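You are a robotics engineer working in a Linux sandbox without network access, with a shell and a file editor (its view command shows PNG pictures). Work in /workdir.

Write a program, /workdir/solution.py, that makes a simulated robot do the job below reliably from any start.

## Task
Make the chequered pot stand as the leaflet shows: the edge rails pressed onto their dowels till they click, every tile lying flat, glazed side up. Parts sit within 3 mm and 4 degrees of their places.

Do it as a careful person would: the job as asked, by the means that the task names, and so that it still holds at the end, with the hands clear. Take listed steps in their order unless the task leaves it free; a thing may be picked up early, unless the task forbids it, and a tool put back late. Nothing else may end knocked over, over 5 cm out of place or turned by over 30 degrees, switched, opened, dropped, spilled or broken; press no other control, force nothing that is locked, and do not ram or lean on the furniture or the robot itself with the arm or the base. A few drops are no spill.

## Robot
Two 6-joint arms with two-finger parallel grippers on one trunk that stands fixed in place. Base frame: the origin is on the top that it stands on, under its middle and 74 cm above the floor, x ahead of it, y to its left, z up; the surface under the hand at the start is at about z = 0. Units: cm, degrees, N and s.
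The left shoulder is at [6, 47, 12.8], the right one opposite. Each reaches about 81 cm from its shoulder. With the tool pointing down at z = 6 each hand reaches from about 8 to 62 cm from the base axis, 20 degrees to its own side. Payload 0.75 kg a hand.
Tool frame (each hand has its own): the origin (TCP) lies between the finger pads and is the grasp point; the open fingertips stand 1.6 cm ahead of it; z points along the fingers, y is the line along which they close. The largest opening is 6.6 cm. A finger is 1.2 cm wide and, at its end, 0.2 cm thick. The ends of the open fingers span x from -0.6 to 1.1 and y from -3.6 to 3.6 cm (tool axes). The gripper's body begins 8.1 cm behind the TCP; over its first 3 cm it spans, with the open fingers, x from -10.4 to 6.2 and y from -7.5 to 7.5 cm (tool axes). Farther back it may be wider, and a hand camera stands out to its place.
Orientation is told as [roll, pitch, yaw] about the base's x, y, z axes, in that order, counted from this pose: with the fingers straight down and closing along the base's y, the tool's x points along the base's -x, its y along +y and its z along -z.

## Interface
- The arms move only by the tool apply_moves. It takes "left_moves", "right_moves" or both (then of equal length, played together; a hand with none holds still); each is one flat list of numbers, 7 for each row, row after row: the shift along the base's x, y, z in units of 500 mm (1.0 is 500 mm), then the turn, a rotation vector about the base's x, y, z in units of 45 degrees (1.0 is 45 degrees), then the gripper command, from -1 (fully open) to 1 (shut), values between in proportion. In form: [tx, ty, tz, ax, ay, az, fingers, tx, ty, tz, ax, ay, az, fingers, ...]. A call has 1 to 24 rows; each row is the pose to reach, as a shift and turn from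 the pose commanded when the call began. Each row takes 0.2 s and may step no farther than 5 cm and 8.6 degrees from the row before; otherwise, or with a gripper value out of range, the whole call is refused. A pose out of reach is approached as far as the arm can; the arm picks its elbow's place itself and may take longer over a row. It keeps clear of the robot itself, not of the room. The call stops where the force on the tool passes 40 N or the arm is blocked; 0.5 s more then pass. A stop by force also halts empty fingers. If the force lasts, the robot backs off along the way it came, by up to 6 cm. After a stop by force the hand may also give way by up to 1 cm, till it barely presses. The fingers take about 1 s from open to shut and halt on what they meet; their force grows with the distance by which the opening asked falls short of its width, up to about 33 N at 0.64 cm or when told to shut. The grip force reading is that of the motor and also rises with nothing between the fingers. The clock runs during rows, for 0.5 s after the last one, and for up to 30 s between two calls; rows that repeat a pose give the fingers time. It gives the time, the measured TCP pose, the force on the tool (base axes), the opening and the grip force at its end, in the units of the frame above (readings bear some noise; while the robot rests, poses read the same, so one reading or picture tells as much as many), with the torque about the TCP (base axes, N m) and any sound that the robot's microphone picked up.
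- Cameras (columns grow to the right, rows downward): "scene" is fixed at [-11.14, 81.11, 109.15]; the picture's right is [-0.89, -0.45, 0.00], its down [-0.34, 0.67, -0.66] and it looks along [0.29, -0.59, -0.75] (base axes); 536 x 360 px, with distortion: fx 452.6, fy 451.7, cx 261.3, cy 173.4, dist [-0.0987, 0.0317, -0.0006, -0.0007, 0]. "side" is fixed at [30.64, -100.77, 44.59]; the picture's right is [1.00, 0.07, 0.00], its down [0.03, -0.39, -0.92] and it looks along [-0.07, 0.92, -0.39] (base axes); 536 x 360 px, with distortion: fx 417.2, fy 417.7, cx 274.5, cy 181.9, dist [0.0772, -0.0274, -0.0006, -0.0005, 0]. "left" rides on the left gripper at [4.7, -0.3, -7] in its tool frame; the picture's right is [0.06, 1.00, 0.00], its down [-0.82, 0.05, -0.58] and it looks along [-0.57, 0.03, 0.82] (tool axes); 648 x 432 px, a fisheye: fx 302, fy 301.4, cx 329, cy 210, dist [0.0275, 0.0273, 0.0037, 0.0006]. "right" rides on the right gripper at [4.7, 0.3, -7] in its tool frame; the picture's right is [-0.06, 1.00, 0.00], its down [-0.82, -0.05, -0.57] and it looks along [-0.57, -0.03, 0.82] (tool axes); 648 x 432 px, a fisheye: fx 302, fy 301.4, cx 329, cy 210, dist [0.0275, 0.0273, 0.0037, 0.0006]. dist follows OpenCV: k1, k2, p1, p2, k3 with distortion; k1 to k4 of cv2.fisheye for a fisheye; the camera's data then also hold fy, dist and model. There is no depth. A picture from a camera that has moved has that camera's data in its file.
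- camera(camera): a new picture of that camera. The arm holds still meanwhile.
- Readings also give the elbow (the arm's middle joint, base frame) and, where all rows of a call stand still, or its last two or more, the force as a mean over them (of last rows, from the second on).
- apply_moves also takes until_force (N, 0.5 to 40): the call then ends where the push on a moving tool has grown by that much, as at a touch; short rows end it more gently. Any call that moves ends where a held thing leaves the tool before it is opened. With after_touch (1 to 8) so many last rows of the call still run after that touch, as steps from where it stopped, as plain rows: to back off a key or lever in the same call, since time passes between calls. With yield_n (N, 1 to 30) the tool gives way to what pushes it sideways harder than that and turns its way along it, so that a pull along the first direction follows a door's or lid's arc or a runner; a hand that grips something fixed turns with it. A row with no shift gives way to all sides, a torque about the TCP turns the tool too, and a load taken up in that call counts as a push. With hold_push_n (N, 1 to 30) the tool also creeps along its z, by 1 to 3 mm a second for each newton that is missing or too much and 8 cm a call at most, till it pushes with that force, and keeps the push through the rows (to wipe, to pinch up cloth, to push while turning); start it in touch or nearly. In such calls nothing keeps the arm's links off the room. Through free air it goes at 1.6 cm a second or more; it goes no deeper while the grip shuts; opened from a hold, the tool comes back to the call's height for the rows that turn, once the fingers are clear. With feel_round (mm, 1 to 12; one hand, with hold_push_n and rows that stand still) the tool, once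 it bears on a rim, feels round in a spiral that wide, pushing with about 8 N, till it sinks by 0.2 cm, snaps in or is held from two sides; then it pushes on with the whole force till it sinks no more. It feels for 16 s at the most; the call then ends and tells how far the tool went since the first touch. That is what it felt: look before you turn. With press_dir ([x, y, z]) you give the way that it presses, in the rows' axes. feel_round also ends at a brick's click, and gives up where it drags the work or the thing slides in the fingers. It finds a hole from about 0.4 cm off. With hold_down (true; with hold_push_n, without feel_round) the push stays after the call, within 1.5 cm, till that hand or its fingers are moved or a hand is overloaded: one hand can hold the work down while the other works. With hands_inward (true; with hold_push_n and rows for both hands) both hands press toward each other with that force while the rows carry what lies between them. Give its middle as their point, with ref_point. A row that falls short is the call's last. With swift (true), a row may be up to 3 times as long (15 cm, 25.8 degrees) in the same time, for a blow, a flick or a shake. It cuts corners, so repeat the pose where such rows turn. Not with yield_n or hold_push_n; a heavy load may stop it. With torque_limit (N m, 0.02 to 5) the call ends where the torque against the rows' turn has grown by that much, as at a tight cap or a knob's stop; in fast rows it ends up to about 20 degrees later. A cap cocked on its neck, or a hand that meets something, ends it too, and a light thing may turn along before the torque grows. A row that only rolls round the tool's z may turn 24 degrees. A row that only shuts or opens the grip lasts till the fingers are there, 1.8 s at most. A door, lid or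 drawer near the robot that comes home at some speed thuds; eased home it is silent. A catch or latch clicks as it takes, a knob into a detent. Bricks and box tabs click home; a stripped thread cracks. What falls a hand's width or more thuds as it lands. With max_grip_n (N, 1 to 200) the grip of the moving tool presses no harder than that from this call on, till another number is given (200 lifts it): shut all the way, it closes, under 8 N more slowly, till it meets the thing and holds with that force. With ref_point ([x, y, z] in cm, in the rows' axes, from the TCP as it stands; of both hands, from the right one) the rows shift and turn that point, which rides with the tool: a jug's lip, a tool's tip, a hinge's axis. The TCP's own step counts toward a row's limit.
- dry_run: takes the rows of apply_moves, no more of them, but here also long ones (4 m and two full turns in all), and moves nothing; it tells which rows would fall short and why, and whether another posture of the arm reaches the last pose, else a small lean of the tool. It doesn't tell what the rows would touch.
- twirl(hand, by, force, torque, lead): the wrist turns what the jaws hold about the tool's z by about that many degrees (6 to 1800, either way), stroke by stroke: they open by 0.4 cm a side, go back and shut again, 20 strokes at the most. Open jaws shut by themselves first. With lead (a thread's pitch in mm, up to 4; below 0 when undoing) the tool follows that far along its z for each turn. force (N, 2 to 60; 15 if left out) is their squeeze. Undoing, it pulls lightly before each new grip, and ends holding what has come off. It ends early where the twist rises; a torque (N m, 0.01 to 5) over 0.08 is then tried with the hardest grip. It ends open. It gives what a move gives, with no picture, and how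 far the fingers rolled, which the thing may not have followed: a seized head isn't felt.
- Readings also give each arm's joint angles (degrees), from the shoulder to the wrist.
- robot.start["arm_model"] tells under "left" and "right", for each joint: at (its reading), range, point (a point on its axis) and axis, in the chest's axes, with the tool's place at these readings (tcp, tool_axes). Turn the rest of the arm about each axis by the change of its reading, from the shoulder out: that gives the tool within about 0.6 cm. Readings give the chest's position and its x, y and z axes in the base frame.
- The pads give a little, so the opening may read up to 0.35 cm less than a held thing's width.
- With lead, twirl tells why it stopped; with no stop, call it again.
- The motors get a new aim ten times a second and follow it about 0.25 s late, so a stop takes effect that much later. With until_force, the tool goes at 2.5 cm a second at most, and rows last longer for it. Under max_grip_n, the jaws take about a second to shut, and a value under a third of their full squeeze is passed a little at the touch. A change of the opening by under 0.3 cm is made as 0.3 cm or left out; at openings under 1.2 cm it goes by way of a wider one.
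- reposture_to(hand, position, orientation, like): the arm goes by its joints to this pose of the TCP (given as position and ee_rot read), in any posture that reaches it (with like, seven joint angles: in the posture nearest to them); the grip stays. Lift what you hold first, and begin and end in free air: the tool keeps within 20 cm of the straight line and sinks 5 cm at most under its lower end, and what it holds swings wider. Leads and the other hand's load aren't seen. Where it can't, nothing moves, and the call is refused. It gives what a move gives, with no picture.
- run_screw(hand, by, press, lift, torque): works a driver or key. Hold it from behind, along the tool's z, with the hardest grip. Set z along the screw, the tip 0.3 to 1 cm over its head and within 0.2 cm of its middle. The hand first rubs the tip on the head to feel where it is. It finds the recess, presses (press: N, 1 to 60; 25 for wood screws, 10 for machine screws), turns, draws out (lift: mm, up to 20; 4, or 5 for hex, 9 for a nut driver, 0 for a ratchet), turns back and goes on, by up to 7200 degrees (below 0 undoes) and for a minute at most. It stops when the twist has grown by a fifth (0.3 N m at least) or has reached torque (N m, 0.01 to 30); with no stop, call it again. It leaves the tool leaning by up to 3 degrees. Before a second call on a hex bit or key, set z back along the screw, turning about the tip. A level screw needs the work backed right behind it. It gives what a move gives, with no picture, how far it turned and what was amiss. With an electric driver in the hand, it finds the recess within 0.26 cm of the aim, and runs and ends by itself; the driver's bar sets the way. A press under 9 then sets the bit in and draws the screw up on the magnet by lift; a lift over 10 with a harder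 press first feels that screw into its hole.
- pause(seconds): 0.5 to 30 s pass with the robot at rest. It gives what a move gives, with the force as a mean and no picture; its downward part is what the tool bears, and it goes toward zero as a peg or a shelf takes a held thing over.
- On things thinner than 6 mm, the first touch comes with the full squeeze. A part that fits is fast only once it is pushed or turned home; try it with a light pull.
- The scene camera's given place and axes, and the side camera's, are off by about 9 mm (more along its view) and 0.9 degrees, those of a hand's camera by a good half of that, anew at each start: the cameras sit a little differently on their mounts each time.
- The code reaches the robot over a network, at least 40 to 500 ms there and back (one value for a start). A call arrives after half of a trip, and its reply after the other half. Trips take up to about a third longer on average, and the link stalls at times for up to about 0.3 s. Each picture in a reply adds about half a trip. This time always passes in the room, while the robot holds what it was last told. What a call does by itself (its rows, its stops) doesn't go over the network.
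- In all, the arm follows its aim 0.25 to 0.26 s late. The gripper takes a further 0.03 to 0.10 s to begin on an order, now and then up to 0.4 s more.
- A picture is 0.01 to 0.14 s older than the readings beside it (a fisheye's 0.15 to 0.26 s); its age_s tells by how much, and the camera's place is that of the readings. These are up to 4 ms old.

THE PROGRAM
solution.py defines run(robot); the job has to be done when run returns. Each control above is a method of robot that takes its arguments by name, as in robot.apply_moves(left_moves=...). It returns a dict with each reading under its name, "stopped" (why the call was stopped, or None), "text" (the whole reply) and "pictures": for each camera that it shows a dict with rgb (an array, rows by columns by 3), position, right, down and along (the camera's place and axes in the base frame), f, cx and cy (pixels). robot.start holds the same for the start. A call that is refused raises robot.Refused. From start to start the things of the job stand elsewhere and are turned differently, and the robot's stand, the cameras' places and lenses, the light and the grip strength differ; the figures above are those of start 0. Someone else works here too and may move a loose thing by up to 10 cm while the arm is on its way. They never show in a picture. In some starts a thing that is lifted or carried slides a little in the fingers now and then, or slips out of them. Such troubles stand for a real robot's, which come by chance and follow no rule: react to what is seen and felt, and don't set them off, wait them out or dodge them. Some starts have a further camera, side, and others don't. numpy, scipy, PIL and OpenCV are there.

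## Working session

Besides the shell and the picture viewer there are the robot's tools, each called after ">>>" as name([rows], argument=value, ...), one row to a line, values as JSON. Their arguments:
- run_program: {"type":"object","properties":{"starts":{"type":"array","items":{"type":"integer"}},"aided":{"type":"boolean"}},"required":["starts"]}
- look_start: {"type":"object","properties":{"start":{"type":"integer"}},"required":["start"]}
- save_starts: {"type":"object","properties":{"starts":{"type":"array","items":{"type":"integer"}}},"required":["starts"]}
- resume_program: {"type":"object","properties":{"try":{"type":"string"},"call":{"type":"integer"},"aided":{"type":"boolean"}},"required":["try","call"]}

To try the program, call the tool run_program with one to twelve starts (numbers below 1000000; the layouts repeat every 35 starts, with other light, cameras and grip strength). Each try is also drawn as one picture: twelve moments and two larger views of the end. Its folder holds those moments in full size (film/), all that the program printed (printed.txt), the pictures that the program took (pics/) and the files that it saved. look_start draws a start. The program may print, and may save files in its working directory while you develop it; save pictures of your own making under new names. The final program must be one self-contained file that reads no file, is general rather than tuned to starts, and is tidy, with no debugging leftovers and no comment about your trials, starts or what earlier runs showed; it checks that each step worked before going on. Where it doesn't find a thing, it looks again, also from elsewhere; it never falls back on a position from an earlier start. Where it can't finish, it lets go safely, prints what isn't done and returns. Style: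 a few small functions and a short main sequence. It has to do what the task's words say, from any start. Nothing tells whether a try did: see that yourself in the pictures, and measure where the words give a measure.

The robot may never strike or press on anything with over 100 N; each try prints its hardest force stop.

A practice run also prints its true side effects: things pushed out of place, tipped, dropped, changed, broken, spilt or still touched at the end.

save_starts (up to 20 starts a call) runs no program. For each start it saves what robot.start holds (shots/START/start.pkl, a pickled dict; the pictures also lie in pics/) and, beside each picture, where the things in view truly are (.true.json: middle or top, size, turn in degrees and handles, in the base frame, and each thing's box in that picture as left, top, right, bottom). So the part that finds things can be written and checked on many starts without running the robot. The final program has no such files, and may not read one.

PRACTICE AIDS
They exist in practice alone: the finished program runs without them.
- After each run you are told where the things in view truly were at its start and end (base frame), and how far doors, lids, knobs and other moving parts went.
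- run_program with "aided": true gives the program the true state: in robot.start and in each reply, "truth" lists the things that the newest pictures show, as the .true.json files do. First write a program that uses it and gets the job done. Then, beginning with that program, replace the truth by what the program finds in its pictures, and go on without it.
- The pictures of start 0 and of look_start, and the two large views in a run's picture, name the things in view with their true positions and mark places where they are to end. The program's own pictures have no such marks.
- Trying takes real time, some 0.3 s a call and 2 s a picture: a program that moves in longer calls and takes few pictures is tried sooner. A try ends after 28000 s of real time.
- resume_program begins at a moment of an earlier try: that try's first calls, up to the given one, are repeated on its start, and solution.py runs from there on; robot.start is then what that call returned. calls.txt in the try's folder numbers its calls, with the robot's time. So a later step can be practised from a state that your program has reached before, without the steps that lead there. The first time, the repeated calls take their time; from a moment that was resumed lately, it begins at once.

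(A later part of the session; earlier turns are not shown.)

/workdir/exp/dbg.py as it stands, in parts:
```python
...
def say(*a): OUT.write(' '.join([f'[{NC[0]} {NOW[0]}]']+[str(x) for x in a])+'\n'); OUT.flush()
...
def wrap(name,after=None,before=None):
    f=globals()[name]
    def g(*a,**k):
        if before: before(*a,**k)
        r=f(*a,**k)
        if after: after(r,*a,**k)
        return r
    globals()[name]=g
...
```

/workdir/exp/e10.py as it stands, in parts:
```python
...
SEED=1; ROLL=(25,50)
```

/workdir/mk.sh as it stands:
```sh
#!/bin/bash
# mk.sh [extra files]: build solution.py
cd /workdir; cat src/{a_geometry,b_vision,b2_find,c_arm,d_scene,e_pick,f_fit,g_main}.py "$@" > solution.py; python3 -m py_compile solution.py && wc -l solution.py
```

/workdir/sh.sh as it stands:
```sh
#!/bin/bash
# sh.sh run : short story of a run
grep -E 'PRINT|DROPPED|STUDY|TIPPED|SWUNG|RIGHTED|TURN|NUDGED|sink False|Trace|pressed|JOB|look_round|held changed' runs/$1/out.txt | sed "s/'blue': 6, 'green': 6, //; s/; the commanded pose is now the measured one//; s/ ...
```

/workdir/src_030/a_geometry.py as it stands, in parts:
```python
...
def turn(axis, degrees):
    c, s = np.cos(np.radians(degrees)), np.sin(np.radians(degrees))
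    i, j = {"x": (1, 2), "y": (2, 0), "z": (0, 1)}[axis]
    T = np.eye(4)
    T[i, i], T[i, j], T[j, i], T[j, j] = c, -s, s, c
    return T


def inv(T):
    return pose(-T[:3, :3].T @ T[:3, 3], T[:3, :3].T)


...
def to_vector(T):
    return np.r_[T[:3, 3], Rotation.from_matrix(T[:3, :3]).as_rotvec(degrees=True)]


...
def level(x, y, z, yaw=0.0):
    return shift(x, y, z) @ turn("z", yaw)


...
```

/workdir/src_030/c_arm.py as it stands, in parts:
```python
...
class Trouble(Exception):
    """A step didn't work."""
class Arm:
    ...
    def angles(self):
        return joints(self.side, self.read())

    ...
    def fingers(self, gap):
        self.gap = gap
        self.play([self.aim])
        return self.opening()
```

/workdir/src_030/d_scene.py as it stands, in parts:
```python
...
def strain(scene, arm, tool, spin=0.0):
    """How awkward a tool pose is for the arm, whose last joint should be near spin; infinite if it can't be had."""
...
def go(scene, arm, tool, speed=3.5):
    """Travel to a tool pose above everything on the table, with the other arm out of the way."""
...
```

>>> run_program(starts=[50,51,52,53,54,55,56,57,58,59], aided=true)

```text
start 50: the program ran to its end; ended at 1186 s after 446 calls; force stops 2, the hardest at 40 N; side effects: none; picture: runs/030_start50/film.png
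truly, at the start (base frame, cm): blue tile middle [18.6, 35.2, 1.7], turned -47.0 degrees; green tile middle [33.6, 35.6, 1.8], turned -150.0 degrees; blue tile middle [9.0, -29.0, 0.6], turned -29.0 degrees; green tile middle [9.6, -17.9, 0.6], turned 29.0 degrees; blue tile middle [32.5, 23.5, 1.8], turned -88.0 degrees; green tile middle [37.2, -49.2, 1.8], turned -95.0 degrees; blue tile middle [32.5, -37.5, 1.8], turned -87.0 degrees; green tile middle [19.5, -0.7, 1.8], turned -86.0 degrees; blue tile middle [32.5, 15.5, 1.8], turned -91.0 degrees; green tile middle [33.7, -27.7, 1.8], turned 42.0 degrees; blue tile middle [25.3, -51.0, 1.5], turned 71.0 degrees; green tile middle [11.9, 21.6, 0.6], turned -93.0 degrees; long edge rail middle [41.5, 22.8, 1.8], turned -90.0 degrees; long edge rail middle [47.0, 22.8, 1.8], turned -90.0 degrees; short edge rail middle [41.5, -37.0, 1.8], turned 0.0 degrees; short edge rail middle [47.0, -37.0, 1.8], turned 0.0 degrees
truly, at the end (base frame, cm): blue tile middle [18.4, 35.2, 1.6], turned -45.0 degrees; green tile middle [33.6, 35.6, 1.8], turned -150.0 degrees; blue tile middle [9.0, -29.0, 0.6], turned -29.0 degrees; green tile middle [9.6, -17.9, 0.6], turned 29.0 degrees; blue tile middle [32.5, 23.5, 1.8], turned -88.0 degrees; green tile middle [37.2, -49.2, 1.8], turned -95.0 degrees; blue tile middle [32.5, -37.5, 1.8], turned -87.0 degrees; green tile middle [19.5, -0.7, 1.8], turned -86.0 degrees; blue tile middle [32.5, 15.5, 1.8], turned -91.0 degrees; green tile middle [33.7, -27.7, 1.8], turned 42.0 degrees; blue tile middle [25.3, -51.1, 1.5], turned 73.0 degrees; green tile middle [11.9, 21.6, 0.6], turned -93.0 degrees; long edge rail middle [46.1, -2.4, 3.4], turned -93.0 degrees; long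 edge rail middle [28.3, -1.4, 3.4], turned -93.0 degrees; short edge rail middle [36.6, -13.4, 3.4], turned 87.0 degrees; short edge rail middle [37.8, 9.6, 3.4], turned -93.0 degrees

start 51: the program ran to its end; ended at 658 s after 299 calls; force stops 0; side effects: none; picture: runs/030_start51/film.png
truly, at the start (base frame, cm): blue tile middle [14.4, 24.4, 0.6], turned -112.0 degrees; green tile middle [33.1, 35.5, 1.8], turned -150.0 degrees; blue tile middle [17.4, -32.3, 1.4], turned 75.0 degrees; green tile middle [17.0, -13.2, 1.2], turned -91.0 degrees; blue tile middle [31.2, 26.1, 1.8], turned 136.0 degrees; green tile middle [32.2, -47.0, 1.8], turned -14.0 degrees; blue tile middle [32.5, -37.5, 1.8], turned -87.0 degrees; green tile middle [19.4, 10.6, 1.8], turned -71.0 degrees; blue tile middle [35.9, 17.3, 1.8], turned -116.0 degrees; green tile middle [32.5, -29.5, 1.8], turned -92.0 degrees; blue tile middle [17.7, -22.4, 1.4], turned -10.0 degrees; green tile middle [18.3, 2.3, 1.6], turned 93.0 degrees; long edge rail middle [41.5, 22.8, 1.8], turned -90.0 degrees; long edge rail middle [47.0, 22.8, 1.8], turned -90.0 degrees; short edge rail middle [41.5, -37.0, 1.8], turned 0.0 degrees; short edge rail middle [47.0, -37.0, 1.8], turned 0.0 degrees
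truly, at the end (base frame, cm): blue tile middle [14.4, 24.4, 0.6], turned -112.0 degrees; green tile middle [33.1, 35.5, 1.8], turned -150.0 degrees; blue tile middle [17.3, -32.3, 1.4], turned 76.0 degrees; green tile middle [17.0, -13.2, 1.2], turned -91.0 degrees; blue tile middle [31.2, 26.1, 1.8], turned 136.0 degrees; green tile middle [32.2, -47.0, 1.8], turned -14.0 degrees; blue tile middle [32.5, -37.5, 1.8], turned -87.0 degrees; green tile middle [19.4, 10.6, 1.8], turned -71.0 degrees; blue tile middle [36.0, 17.3, 1.8], turned -117.0 degrees; green tile middle [32.5, -29.5, 1.8], turned -92.0 degrees; blue tile middle [17.7, -22.4, 1.4], turned -9.0 degrees; green tile middle [18.3, 2.3, 1.5], turned 92.0 degrees; long edge rail middle [27.8, -4.5, 3.4], turned -89.0 degrees; long edge rail middle [45.6, -4.1, 3.4], turned -89.0 degrees; short edge rail middle [37.0, -15.8, 3.4], turned 91.0 degrees; short edge rail middle [36.4, 7.2, 3.4], turned -89.0 degrees

start 52: the program ran to its end; ended at 704 s after 311 calls; force stops 0; side effects: none; picture: runs/030_start52/film.png
truly, at the start (base frame, cm): blue tile middle [24.9, 21.9, 1.8], turned 34.0 degrees; green tile middle [31.7, 39.7, 1.8], turned -137.0 degrees; blue tile middle [16.8, -4.3, 1.3], turned 39.0 degrees; green tile middle [8.3, -20.5, 0.6], turned -56.0 degrees; blue tile middle [32.5, 28.5, 1.8], turned -87.0 degrees; green tile middle [41.3, -45.3, 1.7], turned -36.0 degrees; blue tile middle [34.5, -34.8, 1.8], turned -6.0 degrees; green tile middle [17.2, 34.0, 1.4], turned 123.0 degrees; blue tile middle [32.5, 20.5, 1.8], turned -91.0 degrees; green tile middle [35.1, -22.7, 1.8], turned 119.0 degrees; blue tile middle [6.1, -29.4, 0.6], turned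 -122.0 degrees; green tile middle [16.6, 17.1, 1.3], turned 160.0 degrees; long edge rail middle [41.5, 27.8, 1.8], turned -90.0 degrees; long edge rail middle [47.0, 27.8, 1.8], turned -90.0 degrees; short edge rail middle [41.5, -32.0, 1.8], turned 0.0 degrees; short edge rail middle [47.0, -32.0, 1.8], turned 0.0 degrees
truly, at the end (base frame, cm): blue tile middle [24.9, 21.9, 1.8], turned 34.0 degrees; green tile middle [31.7, 39.7, 1.8], turned -137.0 degrees; blue tile middle [16.8, -4.3, 1.3], turned 39.0 degrees; green tile middle [8.3, -20.5, 0.6], turned -56.0 degrees; blue tile middle [32.5, 28.5, 1.8], turned -87.0 degrees; green tile middle [41.3, -45.4, 1.7], turned -36.0 degrees; blue tile middle [34.5, -34.8, 1.8], turned -6.0 degrees; green tile middle [17.1, 34.0, 1.4], turned 123.0 degrees; blue tile middle [32.5, 20.5, 1.8], turned -91.0 degrees; green tile middle [35.1, -22.7, 1.8], turned 119.0 degrees; blue tile middle [6.1, -29.4, 0.6], turned -122.0 degrees; green tile middle [16.5, 17.1, 1.3], turned 160.0 degrees; long edge rail middle [28.1, -0.1, 3.4], turned -90.0 degrees; long edge rail middle [45.9, -0.1, 3.4], turned -90.0 degrees; short edge rail middle [37.0, -11.6, 3.4], turned 90.0 degrees; short edge rail middle [37.0, 11.4, 3.4], turned 90.0 degrees

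start 53: the program ran to its end; ended at 755 s after 323 calls; force stops 0; side effects: none; picture: runs/030_start53/film.png
truly, at the start (base frame, cm): blue tile middle [19.1, 19.0, 1.8], turned 119.0 degrees; green tile middle [32.5, 41.5, 1.8], turned -86.0 degrees; blue tile middle [18.0, -28.7, 1.5], turned -134.0 degrees; green tile middle [19.1, -11.8, 1.8], turned 128.0 degrees; blue tile middle [31.4, 34.5, 1.8], turned 102.0 degrees; green tile middle [37.6, -39.0, 1.8], turned -178.0 degrees; blue tile middle [36.6, -28.6, 1.8], turned -79.0 degrees; green tile middle [20.7, 27.2, 1.8], turned 175.0 degrees; blue tile middle [32.5, 25.5, 1.8], turned -91.0 degrees; green tile middle [35.0, -17.7, 1.8], turned 18.0 degrees; blue tile middle [28.1, -30.1, 1.8], turned 104.0 degrees; green tile middle [22.9, 46.5, 1.6], turned -110.0 degrees; long edge rail middle [41.5, 32.8, 1.8], turned -90.0 degrees; long edge rail middle [47.0, 32.8, 1.8], turned -90.0 degrees; short edge rail middle [41.5, -27.0, 1.8], turned 0.0 degrees; short edge rail middle [47.0, -27.0, 1.8], turned 0.0 degrees
truly, at the end (base frame, cm): blue tile middle [19.1, 19.0, 1.8], turned 119.0 degrees; green tile middle [32.5, 41.5, 1.8], turned -86.0 degrees; blue tile middle [18.0, -28.7, 1.5], turned -134.0 degrees; green tile middle [19.1, -11.8, 1.8], turned 128.0 degrees; blue tile middle [31.4, 34.5, 1.8], turned 102.0 degrees; green tile middle [37.6, -39.0, 1.8], turned -178.0 degrees; blue tile middle [36.6, -28.6, 1.8], turned -79.0 degrees; green tile middle [20.7, 27.2, 1.8], turned 175.0 degrees; blue tile middle [32.5, 25.5, 1.8], turned -91.0 degrees; green tile middle [35.0, -17.7, 1.8], turned 18.0 degrees; blue tile middle [28.1, -30.1, 1.8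], turned 104.0 degrees; green tile middle [22.9, 46.6, 1.6], turned -109.0 degrees; long edge rail middle [45.8, 5.2, 3.4], turned -90.0 degrees; long edge rail middle [28.0, 5.1, 3.4], turned -90.0 degrees; short edge rail middle [36.8, 16.6, 3.4], turned -90.0 degrees; short edge rail middle [36.9, -6.4, 3.4], turned 90.0 degrees

start 54: the program ran to its end; ended at 886 s after 368 calls; force stops 0; side effects: none; picture: runs/030_start54/film.png
truly, at the start (base frame, cm): blue tile middle [12.0, 32.7, 0.6], turned -148.0 degrees; green tile middle [31.1, 43.2, 1.8], turned 129.0 degrees; blue tile middle [18.5, 3.7, 1.7], turned -166.0 degrees; green tile middle [20.5, -36.1, 1.8], turned -146.0 degrees; blue tile middle [36.6, 34.0, 1.8], turned 171.0 degrees; green tile middle [30.9, -40.4, 1.7], turned 154.0 degrees; blue tile middle [52.0, -28.6, 1.5], turned -2.0 degrees; green tile middle [21.1, 10.9, 1.8], turned -86.0 degrees; blue tile middle [31.5, 26.6, 1.8], turned -113.0 degrees; green tile middle [32.5, -19.5, 1.8], turned -92.0 degrees; blue tile middle [11.0, -13.0, 0.6], turned -91.0 degrees; green tile middle [19.8, 20.2, 1.8], turned 77.0 degrees; long edge rail middle [41.5, 32.8, 1.8], turned -90.0 degrees; long edge rail middle [47.0, 32.8, 1.8], turned -90.0 degrees; short edge rail middle [41.5, -27.0, 1.8], turned 0.0 degrees; short edge rail middle [47.0, -27.0, 1.8], turned 0.0 degrees
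truly, at the end (base frame, cm): blue tile middle [12.0, 32.7, 0.6], turned -148.0 degrees; green tile middle [31.1, 43.2, 1.8], turned 129.0 degrees; blue tile middle [18.4, 3.7, 1.6], turned -167.0 degrees; green tile middle [20.5, -36.1, 1.8], turned -146.0 degrees; blue tile middle [36.6, 34.0, 1.8], turned 171.0 degrees; green tile middle [30.9, -40.5, 1.6], turned 155.0 degrees; blue tile middle [52.1, -28.6, 1.4], turned -1.0 degrees; green tile middle [21.1, 10.9, 1.8], turned -86.0 degrees; blue tile middle [31.4, 26.7, 1.8], turned -112.0 degrees; green tile middle [32.5, -19.5, 1.8], turned -92.0 degrees; blue tile middle [11.0, -13.0, 0.6], turned -91.0 degrees; green tile middle [19.8, 20.2, 1.8], turned 77.0 degrees; long edge rail middle [45.3, 4.8, 3.4], turned 91.0 degrees; long edge rail middle [27.5, 4.6, 3.4], turned -90.0 degrees; short edge rail middle [36.3, 16.2, 3.4], turned 91.0 degrees; short edge rail middle [36.5, -6.8, 3.4], turned 91.0 degrees

start 55: the program ran to its end; ended at 836 s after 347 calls; force stops 0; side effects: none; picture: runs/030_start55/film.png
truly, at the start (base frame, cm): blue tile middle [17.5, 14.4, 1.4], turned 128.0 degrees; green tile middle [32.5, 41.5, 1.8], turned -86.0 degrees; blue tile middle [7.1, -31.8, 0.6], turned 169.0 degrees; green tile middle [16.7, -17.4, 1.3], turned -48.0 degrees; blue tile middle [36.0, 33.2, 1.8], turned 75.0 degrees; green tile middle [33.0, -26.8, 1.8], turned -33.0 degrees; blue tile middle [43.2, -39.9, 1.8], turned -176.0 degrees; green tile middle [23.1, 37.9, 1.8], turned 149.0 degrees; blue tile middle [32.5, 25.5, 1.8], turned -91.0 degrees; green tile middle [33.5, -18.0, 1.8], turned -123.0 degrees; blue tile middle [19.9, -25.3, 1.8], turned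 75.0 degrees; green tile middle [17.1, 29.0, 1.3], turned -10.0 degrees; long edge rail middle [41.5, 32.8, 1.8], turned -90.0 degrees; long edge rail middle [47.0, 32.8, 1.8], turned -90.0 degrees; short edge rail middle [41.5, -27.0, 1.8], turned 0.0 degrees; short edge rail middle [47.0, -27.0, 1.8], turned 0.0 degrees
truly, at the end (base frame, cm): blue tile middle [17.3, 14.4, 1.4], turned 126.0 degrees; green tile middle [32.5, 41.5, 1.8], turned -86.0 degrees; blue tile middle [7.1, -31.8, 0.6], turned 169.0 degrees; green tile middle [16.7, -17.4, 1.3], turned -48.0 degrees; blue tile middle [36.0, 33.2, 1.8], turned 75.0 degrees; green tile middle [33.0, -26.8, 1.8], turned -33.0 degrees; blue tile middle [43.2, -39.9, 1.8], turned -176.0 degrees; green tile middle [23.1, 37.9, 1.8], turned 149.0 degrees; blue tile middle [32.5, 25.5, 1.8], turned -91.0 degrees; green tile middle [33.5, -18.0, 1.8], turned -123.0 degrees; blue tile middle [19.9, -25.3, 1.8], turned 75.0 degrees; green tile middle [17.0, 29.0, 1.3], turned -9.0 degrees; long edge rail middle [27.7, 4.9, 3.4], turned -92.0 degrees; long edge rail middle [45.5, 4.4, 3.4], turned -92.0 degrees; short edge rail middle [37.0, 16.1, 3.4], turned 88.0 degrees; short edge rail middle [36.2, -6.8, 3.4], turned 88.0 degrees

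start 56: the program ran to its end; ended at 721 s after 306 calls; force stops 0; side effects: none; picture: runs/030_start56/film.png
truly, at the start (base frame, cm): blue tile middle [12.1, 24.6, 0.6], turned -106.0 degrees; green tile middle [31.8, 45.0, 1.8], turned 76.0 degrees; blue tile middle [18.6, -4.9, 1.7], turned -21.0 degrees; green tile middle [24.3, -17.0, 1.8], turned 129.0 degrees; blue tile middle [32.5, 33.5, 1.8], turned -87.0 degrees; green tile middle [36.6, -35.0, 1.8], turned 174.0 degrees; blue tile middle [32.5, -27.5, 1.8], turned -87.0 degrees; green tile middle [14.7, 16.6, 0.6], turned -131.0 degrees; blue tile middle [32.5, 25.5, 1.8], turned -91.0 degrees; green tile middle [32.5, -19.5, 1.8], turned -92.0 degrees; blue tile middle [27.3, -40.8, 1.5], turned 74.0 degrees; green tile middle [23.4, 44.8, 1.8], turned -37.0 degrees; long edge rail middle [41.5, 32.8, 1.8], turned -90.0 degrees; long edge rail middle [47.0, 32.8, 1.8], turned -90.0 degrees; short edge rail middle [41.5, -27.0, 1.8], turned 0.0 degrees; short edge rail middle [47.0, -27.0, 1.8], turned 0.0 degrees
truly, at the end (base frame, cm): blue tile middle [12.1, 24.6, 0.6], turned -106.0 degrees; green tile middle [31.8, 45.0, 1.8], turned 76.0 degrees; blue tile middle [18.5, -4.9, 1.7], turned -20.0 degrees; green tile middle [24.3, -17.0, 1.8], turned 129.0 degrees; blue tile middle [32.5, 33.5, 1.8], turned -87.0 degrees; green tile middle [36.6, -35.0, 1.8], turned 174.0 degrees; blue tile middle [32.5, -27.5, 1.8], turned -87.0 degrees; green tile middle [14.7, 16.6, 0.6], turned -131.0 degrees; blue tile middle [32.4, 25.5, 1.8], turned -91.0 degrees; green tile middle [32.5, -19.5, 1.8], turned -92.0 degrees; blue tile middle [27.3, -40.9, 1.5], turned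 75.0 degrees; green tile middle [23.4, 44.8, 1.8], turned -37.0 degrees; long edge rail middle [45.8, 1.7, 3.4], turned -93.0 degrees; long edge rail middle [28.1, 2.7, 3.4], turned -93.0 degrees; short edge rail middle [37.6, 13.7, 3.4], turned 87.0 degrees; short edge rail middle [36.3, -9.3, 3.4], turned 87.0 degrees

start 57: the program ran to its end; ended at 644 s after 282 calls; force stops 0; side effects: none; picture: runs/030_start57/film.png
truly, at the start (base frame, cm): blue tile middle [20.5, 34.5, 1.8], turned -105.0 degrees; green tile middle [34.0, 47.3, 1.5], turned 51.0 degrees; blue tile middle [19.1, -8.0, 1.8], turned -138.0 degrees; green tile middle [18.2, -22.9, 1.5], turned 71.0 degrees; blue tile middle [31.3, 38.8, 1.8], turned 40.0 degrees; green tile middle [41.1, -41.1, 1.5], turned -160.0 degrees; blue tile middle [32.4, -33.9, 1.8], turned 179.0 degrees; green tile middle [18.0, 5.8, 1.5], turned 163.0 degrees; blue tile middle [52.4, 28.6, 1.4], turned 4.0 degrees; green tile middle [32.5, -19.5, 1.8], turned -92.0 degrees; blue tile middle [20.5, -31.7, 1.8], turned -1.0 degrees; green tile middle [17.1, 20.6, 1.3], turned 109.0 degrees; long edge rail middle [41.5, 32.8, 1.8], turned -90.0 degrees; long edge rail middle [47.0, 32.8, 1.8], turned -90.0 degrees; short edge rail middle [41.5, -27.0, 1.8], turned 0.0 degrees; short edge rail middle [47.0, -27.0, 1.8], turned 0.0 degrees
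truly, at the end (base frame, cm): blue tile middle [20.5, 34.5, 1.8], turned -105.0 degrees; green tile middle [34.0, 47.3, 1.5], turned 52.0 degrees; blue tile middle [19.1, -8.0, 1.8], turned -138.0 degrees; green tile middle [18.1, -22.9, 1.5], turned 71.0 degrees; blue tile middle [31.3, 38.8, 1.8], turned 40.0 degrees; green tile middle [41.1, -41.1, 1.5], turned -161.0 degrees; blue tile middle [32.4, -33.9, 1.8], turned 179.0 degrees; green tile middle [18.0, 5.8, 1.5], turned 164.0 degrees; blue tile middle [52.4, 28.6, 1.4], turned 3.0 degrees; green tile middle [32.5, -19.5, 1.8], turned -92.0 degrees; blue tile middle [20.5, -31.7, 1.8], turned -1.0 degrees; green tile middle [17.1, 20.6, 1.3], turned 108.0 degrees; long edge rail middle [28.0, 5.0, 3.4], turned -90.0 degrees; long edge rail middle [45.8, 4.9, 3.4], turned -90.0 degrees; short edge rail middle [36.9, -6.6, 3.4], turned 90.0 degrees; short edge rail middle [37.0, 16.4, 3.4], turned -90.0 degrees

start 58: the program ran to its end; ended at 499 s after 254 calls; force stops 0; side effects: none; picture: runs/030_start58/film.png
truly, at the start (base frame, cm): blue tile middle [21.1, 12.6, 1.8], turned -162.0 degrees; green tile middle [32.3, 39.1, 1.8], turned 7.0 degrees; blue tile middle [17.7, -3.6, 1.4], turned 177.0 degrees; green tile middle [21.9, -34.8, 1.8], turned 1.0 degrees; blue tile middle [34.4, 27.5, 1.8], turned -23.0 degrees; green tile middle [41.9, -45.7, 1.5], turned 89.0 degrees; blue tile middle [32.6, -37.8, 1.8], turned 90.0 degrees; green tile middle [12.8, 24.3, 0.6], turned 21.0 degrees; blue tile middle [32.5, 20.5, 1.8], turned -91.0 degrees; green tile middle [34.7, -21.9, 1.8], turned -106.0 degrees; blue tile middle [8.1, -11.3, 0.6], turned -42.0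 degrees; green tile middle [23.9, 26.6, 1.8], turned 154.0 degrees; long edge rail middle [41.5, 27.8, 1.8], turned -90.0 degrees; long edge rail middle [47.0, 27.8, 1.8], turned -90.0 degrees; short edge rail middle [41.5, -32.0, 1.8], turned 0.0 degrees; short edge rail middle [47.0, -32.0, 1.8], turned 0.0 degrees
truly, at the end (base frame, cm): blue tile middle [21.1, 12.6, 1.8], turned -162.0 degrees; green tile middle [32.3, 39.1, 1.8], turned 7.0 degrees; blue tile middle [17.6, -3.6, 1.4], turned 178.0 degrees; green tile middle [21.9, -34.8, 1.8], turned 1.0 degrees; blue tile middle [34.4, 27.5, 1.8], turned -23.0 degrees; green tile middle [41.9, -45.8, 1.5], turned 90.0 degrees; blue tile middle [32.6, -37.8, 1.8], turned 90.0 degrees; green tile middle [12.8, 24.3, 0.6], turned 21.0 degrees; blue tile middle [32.3, 20.6, 1.8], turned -92.0 degrees; green tile middle [34.7, -21.9, 1.8], turned -106.0 degrees; blue tile middle [8.1, -11.3, 0.6], turned -42.0 degrees; green tile middle [23.9, 26.6, 1.8], turned 154.0 degrees; long edge rail middle [27.9, 0.3, 3.4], turned 89.0 degrees; long edge rail middle [45.7, 0.1, 3.4], turned -91.0 degrees; short edge rail middle [36.7, -11.3, 3.4], turned 89.0 degrees; short edge rail middle [37.0, 11.7, 3.4], turned 89.0 degrees

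start 59: the program ran to its end; ended at 909 s after 376 calls; force stops 0; side effects: none; picture: runs/030_start59/film.png
truly, at the start (base frame, cm): blue tile middle [12.2, 27.7, 0.6], turned 79.0 degrees; green tile middle [32.7, 41.7, 1.6], turned -91.0 degrees; blue tile middle [16.3, -23.5, 1.3], turned 133.0 degrees; green tile middle [24.0, -36.9, 1.8], turned -10.0 degrees; blue tile middle [32.5, 28.5, 1.8], turned -87.0 degrees; green tile middle [35.4, -40.4, 1.8], turned -80.0 degrees; blue tile middle [32.5, -32.5, 1.8], turned -87.0 degrees; green tile middle [22.3, 0.1, 1.8], turned 61.0 degrees; blue tile middle [32.5, 20.5, 1.8], turned -91.0 degrees; green tile middle [35.9, -22.0, 1.8], turned -34.0 degrees; blue tile middle [11.1, -33.2, 0.6], turned -135.0 degrees; green tile middle [7.2, 10.8, 0.6], turned -122.0 degrees; long edge rail middle [41.5, 27.8, 1.8], turned -90.0 degrees; long edge rail middle [47.0, 27.8, 1.8], turned -90.0 degrees; short edge rail middle [41.5, -32.0, 1.8], turned 0.0 degrees; short edge rail middle [47.0, -32.0, 1.8], turned 0.0 degrees
truly, at the end (base frame, cm): blue tile middle [12.2, 27.7, 0.6], turned 79.0 degrees; green tile middle [32.7, 41.7, 1.5], turned -90.0 degrees; blue tile middle [16.3, -23.5, 1.3], turned 133.0 degrees; green tile middle [24.0, -36.9, 1.8], turned -10.0 degrees; blue tile middle [32.5, 28.5, 1.8], turned -87.0 degrees; green tile middle [35.4, -40.4, 1.8], turned -80.0 degrees; blue tile middle [32.5, -32.5, 1.8], turned -87.0 degrees; green tile middle [22.3, 0.1, 1.8], turned 61.0 degrees; blue tile middle [32.5, 20.5, 1.8], turned -91.0 degrees; green tile middle [35.9, -22.0, 1.8], turned -34.0 degrees; blue tile middle [11.1, -33.2, 0.6], turned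 -135.0 degrees; green tile middle [7.2, 10.8, 0.6], turned -122.0 degrees; long edge rail middle [45.9, -0.1, 3.4], turned 90.0 degrees; long edge rail middle [28.1, 0.0, 3.4], turned -90.0 degrees; short edge rail middle [37.0, 11.5, 3.4], turned 90.0 degrees; short edge rail middle [36.9, -11.5, 3.4], turned 90.0 degrees
```

```bash
cd /workdir; for s in 50 51 52 53 54 55 56 57 58 59; do echo == $s; ./sh.sh 030_start$s 130 | grep -vE 'look_round|JOB|pressed|held changed|Not done'; done
```

```text
== 50
[96 226.5] DROPPED long [ 1.09 14.68  6.  ] -30
[101 237.8]  no arm reaches the edgewise long rail.
[114 277.5]   STUDY edgewise long -> long [38.95  8.71  3.16 -7.63  5.07 46.3 ] heading 46 [('l', 39.0, 9.0, 3.2, -134.0, 9), ('l'
[114 277.5]   RIGHTED [('long', 39.0, 8.7, 3.2)] [('l', 39.0, 9.0, 3.2, -134.0, 9), ('l', 28.0, -4.9, 3.4, -90.0, 0)]
[126 319.8] DROPPED long [-5.67  5.14  6.07] 32
[141 363.8]  something beside the long rail is in the way.
[155 398.1]  something beside the long rail is in the way.
[169 431.6]  something beside the long rail is in the way.
[187 477.4]  stopped in row 6 (left hand): the held thing left the tool.
[227 645.7]   STUDY edgewise long -> edgewise long [30.68  0.62  4.26 -1.17  0.2  92.37] heading 92 [('l', 30.5, 1.0, 4.1, 92.0, 9
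[246 710.8]   TIPPED
[249 721.3]   RIGHTED [('edgewise long', 36.0, -5.4, 4.2)] [('l', 36.1, -4.6, 3.8, -105.0, 180), ('l', 27.7, -4.5, 3.4, -90.0, 0)]
[258 748.5]   STUDY edgewise long -> upturned long [36.27 -4.79  3.99 -0.51 -0.27 74.97] heading 75 [('l', 36.1, -4.6, 3.8, -105.0
[288 848.3]  stopped in row 13 (left hand): the force on the tool passed its limit at 40 N (the readings are from after the stop).
[291 857.6]  stopped in row 7 (left hand): the force on the tool passed its limit at 40 N (the readings are from after the stop).
== 51
[56 129.7] DROPPED long [-0.07 14.01  7.51] 29
[69 156.8]   STUDY edgewise long -> upturned long [33.96 10.33  3.73  4.17  7.75 72.75] heading 73 [('l', 33.9, 10.2, 3.8, -107.0,
[80 189.7]  the fingers missed the upturned long rail.
[92 217.2]   STUDY upturned long -> upturned long [34.51 10.15  3.44 -3.84  1.25 67.08] heading 67 [('l', 34.4, 10.1, 3.5, -114.0,
[127 315.6]   SWUNG
[129 319.6]   RIGHTED [('long', 40.2, -6.2, 3.8)] [('l', 39.9, -6.2, 3.8, 89.0, 0)]
[141 351.8] DROPPED long [-9.95 -8.07  6.03] -43
[154 384.5]   STUDY edgewise long -> long [ 25.4  -14.22   1.78  -0.52   0.51  89.59] heading 90 []
[154 384.5]   RIGHTED [] []
== 52
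[57 134.7] DROPPED long [-7.85 17.    6.07] 29
[107 230.0]   STUDY edgewise long -> upturned long [ 31.57  19.18   3.26   1.56  10.31 134.01] heading 134 [('l', 31.6, 19.3, 3.2,
[141 326.0]   SWUNG
[143 329.9]   RIGHTED [('long', 39.8, 0.3, 3.7)] [('l', 39.7, 0.6, 3.8, -90.0, 0), ('l', 45.9, -0.1, 3.4, -90.0, 0)]
[157 367.1] DROPPED long [ 0.86 11.83  5.52] 35
[254 601.0]  the short rail isn't where it was.
== 53
[91 208.8] DROPPED long [-10.47   2.82   7.57] -27
[103 238.8]   STUDY edgewise long -> edgewise long [24.35  8.13  2.2   0.19  0.69 86.9 ] heading 87 [('l', 24.3, 8.5, 2.1, -93.0, 
[119 285.2]   TIPPED
[122 294.6]   RIGHTED [('upturned long', 36.5, 4.4, 3.9)] [('l', 36.4, 4.8, 3.8, -77.0, 180), ('l', 28.1, 5.1, 3.4, -90.0, 0)]
[131 320.9]   STUDY upturned long -> upturned long [ 36.46   4.53   3.86  -1.41  -3.14 103.6 ] heading 104 [('l', 36.4, 4.8, 3.8, 
[164 417.1]   SWUNG
[166 421.0]   RIGHTED [('upturned long', 37.3, 0.7, 3.8)] [('l', 37.2, 4.1, 3.8, -91.0, 0), ('l', 28.1, 5.1, 3.4, -90.0, 0)]
[172 437.1]   STUDY upturned long -> long [37.29  3.94  3.81 -1.07 -0.66 89.32] heading 89 [('l', 37.2, 4.1, 3.8, -91.0, 0), ('l',
[172 437.1]   RIGHTED [('long', 37.3, 3.9, 3.8)] [('l', 37.2, 4.1, 3.8, -91.0, 0), ('l', 28.1, 5.1, 3.4, -90.0, 0)]
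[277 660.4] DROPPED short [5.23 3.67 6.52] 32
== 54
[58 146.1] DROPPED long [-9.96 -5.66  6.17] 36
[77 199.1] DROPPED long [-6.55 16.23  5.76] 37
[89 227.0]   STUDY edgewise long -> edgewise long [30.58 21.55  3.71 -3.35  2.46 87.45] heading 87 [('l', 30.7, 21.5, 3.8, 88.0, 9
[106 275.7]   TIPPED
[108 279.4]   RIGHTED [('edgewise long', 37.4, 5.4, 4.3), ('edgewise long', 26.3, 4.2, 4.4)] [('l', 37.5, 5.5, 3.8, 105.0, 180), (
[114 293.9]   STUDY edgewise long -> upturned long [ 37.29   5.64   3.79  -0.37   0.04 104.95] heading 105 [('l', 37.5, 5.5, 3.8, 
[151 404.8]   SWUNG
[153 408.9]   RIGHTED [('long', 36.3, 6.0, 3.8), ('edgewise long', 26.8, 5.8, 4.4)] [('l', 36.5, 5.8, 3.8, 90.0, 0), ('l', 24.0, -
[160 430.7]   STUDY edgewise long -> upturned long [23.66 -0.76  2.72 -4.06 -7.83 69.7 ] heading 70 [('l', 36.5, 5.8, 3.8, 90.0, 0
[200 544.3]   SWUNG
[202 548.9]   RIGHTED [('long', 36.3, 6.0, 3.8), ('edgewise long', 25.5, 2.3, 4.3)] [('l', 36.0, 6.0, 3.8, 90.0, 0), ('l', 24.4, 0
[209 569.2]   STUDY edgewise long -> long [24.11  0.46  2.82 -5.93 -9.85 70.55] heading 71 [('l', 36.0, 6.0, 3.8, 90.0, 0), ('l', 
[209 569.2]   RIGHTED [('long', 36.3, 6.0, 3.8), ('long', 24.1, 0.5, 2.8)] [('l', 36.0, 6.0, 3.8, 90.0, 0), ('l', 24.4, 0.3, 2.8, 
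== 55
[57 142.8] DROPPED long [-10.05   1.61   7.69] -28
[70 175.8]  the edgewise long rail isn't where it was.
[88 232.4] DROPPED long [-11.24  18.15   5.55] 41
[152 397.2]   STUDY edgewise long -> edgewise long [22.54  5.81  2.22 -0.23  0.38 98.83] heading 99 [('l', 27.8, 5.7, 3.4, -91.0, 
[169 445.4]   TIPPED
[171 448.9]   RIGHTED [('edgewise long', 37.5, 4.9, 4.4)] [('l', 27.8, 5.7, 3.4, -91.0, 0), ('l', 37.4, 5.5, 3.8, -76.0, 180)]
[177 464.4]   STUDY edgewise long -> upturned long [ 37.48   5.45   3.79  -0.9   -0.56 103.33] heading 103 [('l', 27.8, 5.7, 3.4, 
[213 572.8]   SWUNG
[215 576.9]   RIGHTED [('long', 39.6, 10.7, 3.8)] [('l', 28.0, 4.9, 3.4, -93.0, 0), ('l', 39.5, 10.8, 3.8, -91.0, 0)]
== 56
[57 151.0] DROPPED long [-9.88  0.4   5.09] 47
[75 198.4] DROPPED long [-2.49 13.26  7.41] -27
[87 228.1]   STUDY upturned long -> upturned long [34.   17.91  3.51 -3.82  4.14 72.11] heading 72 [('l', 33.9, 18.1, 3.5, -108.0,
[125 341.4]   SWUNG
[127 345.6]   RIGHTED [('long', 38.4, 8.5, 3.9)] [('l', 38.3, 8.8, 3.8, -97.0, 0)]
== 57
[56 135.2] DROPPED long [ 2.85 20.69  7.51] -29
[69 164.3]   STUDY edgewise long -> edgewise long [40.67 25.47  3.43  0.89  2.95 46.7 ] heading 47 [('l', 40.8, 25.5, 3.3, -133.0,
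[85 207.2]   TIPPED
[87 210.8]   RIGHTED [('edgewise long', 37.4, 5.0, 4.3)] [('l', 37.4, 5.2, 3.8, -75.0, 180)]
[93 225.4]   STUDY edgewise long -> upturned long [ 37.28   5.29   3.83  -0.26   0.08 104.81] heading 105 [('l', 37.4, 5.2, 3.8, -
[128 331.2]   SWUNG
[130 334.8]   RIGHTED [] [('l', 37.0, 4.0, 3.8, -90.0, 0)]
[213 506.5] DROPPED short [-7.91 -0.9   5.33] -35
== 58
[46 106.6]  the long rail isn't where it was.
[62 142.0] DROPPED long [ 5.38 21.6   5.67] 48
[75 174.6]   STUDY upturned long -> long [ 42.82  22.21   2.64  -4.97   0.88 113.49] heading 113 [('l', 42.8, 22.2, 2.6, 114.0, 4)
[75 174.6]   RIGHTED [('long', 42.8, 22.2, 2.6)] [('l', 42.8, 22.2, 2.6, 114.0, 4)]
[121 261.7] DROPPED long [-1.91 14.33  5.68] 31
[132 284.3]   STUDY edgewise long -> long [34.62 15.    3.2  -6.22  4.47 67.81] heading 68 [('l', 28.0, 0.3, 3.4, 89.0, 0), ('l', 
[132 284.3]   RIGHTED [('long', 34.6, 15.0, 3.2)] [('l', 28.0, 0.3, 3.4, 89.0, 0), ('l', 34.6, 15.0, 3.2, -112.0, 7)]
== 59
[57 134.8] DROPPED long [ 5.43 -3.35  5.2 ] 46
[159 335.8] DROPPED short [-4.77 -0.92  6.56] -34
[215 455.7]  the edgewise short rail isn't where it was.
[223 490.7]  the short rail isn't where it was.
[235 519.5]   STUDY upturned short -> edgewise short [31.16 -0.91  4.28 -0.96 -0.02 98.61] heading 99 [('l', 45.9, -0.1, 3.4, 90.0
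[251 558.2]   TIPPED
[254 567.0]   RIGHTED [] [('l', 45.9, -0.1, 3.4, 90.0, 0), ('l', 28.1, 0.0, 3.4, -90.0, 0), ('s', 36.3, -0.3, 3.8, 165.0, 180), ('
[301 741.3]   STUDY upturned short -> upturned short [36.35 -0.04  4.07 -3.46 -1.68 73.81] heading 74 [('l', 45.9, -0.1, 3.4, 90.0
[334 829.9]   SWUNG
[336 833.7]   RIGHTED [] [('l', 45.9, -0.1, 3.4, 90.0, 0), ('l', 28.1, 0.0, 3.4, -90.0, 0), ('s', 32.0, 3.0, 3.8, 0.0, 0), ('s', 3
```

```bash
cd /workdir; cat > exp/e11.py <<'E'
# drop experiment for tiles
CAP[:]=[22,3500]
RNG=[None]; DROPS=[4]; SEED=0
_lay_tile=lay_tile
def lay_tile(scene,arm,place):
    if RNG[0] is None: RNG[0]=np.random.default_rng(int(abs(arm.robot.start['left_position'][0])*100)+SEED)
    r=RNG[0]
    if DROPS[0]>0 and r.random()<.3:
        DROPS[0]-=1
        for _ in range(500):
            T=scene.board@level(r.uniform(-13,9),r.uniform(-8,16)*arm.side,r.uniform(3.5,7.5),r.uniform(0,360))@turn('x',r.uniform(-12,12))@turn('y',r.uniform(-20,20))
            if strain(scene,arm,T@inv(arm.held.pose),arm.angles()[5])<3: break
        go(scene,arm,T@inv(arm.held.pose),2.5); arm.held=None; arm.fingers(5.6)
        say('DROPPED',place.kind,to_vector(inv(scene.board)@T)[:3],len(scene.fitted))
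        raise Trouble('dev drop')
    _lay_tile(scene,arm,place)
wrap('recover',lambda r,s:say('  AFTER',[(t['name'][:1],*t['centre'],t['yaw'],t['tilt']) for t in TRUTH[0] or [] if 'tile' in t['name'] and (t['centre'][2]>1.9 and t['centre'][2]!=3.4 or t['tilt']>30)]))
E
./mk.sh exp/dbg.py exp/e11.py
```

```text
1828 solution.py
```

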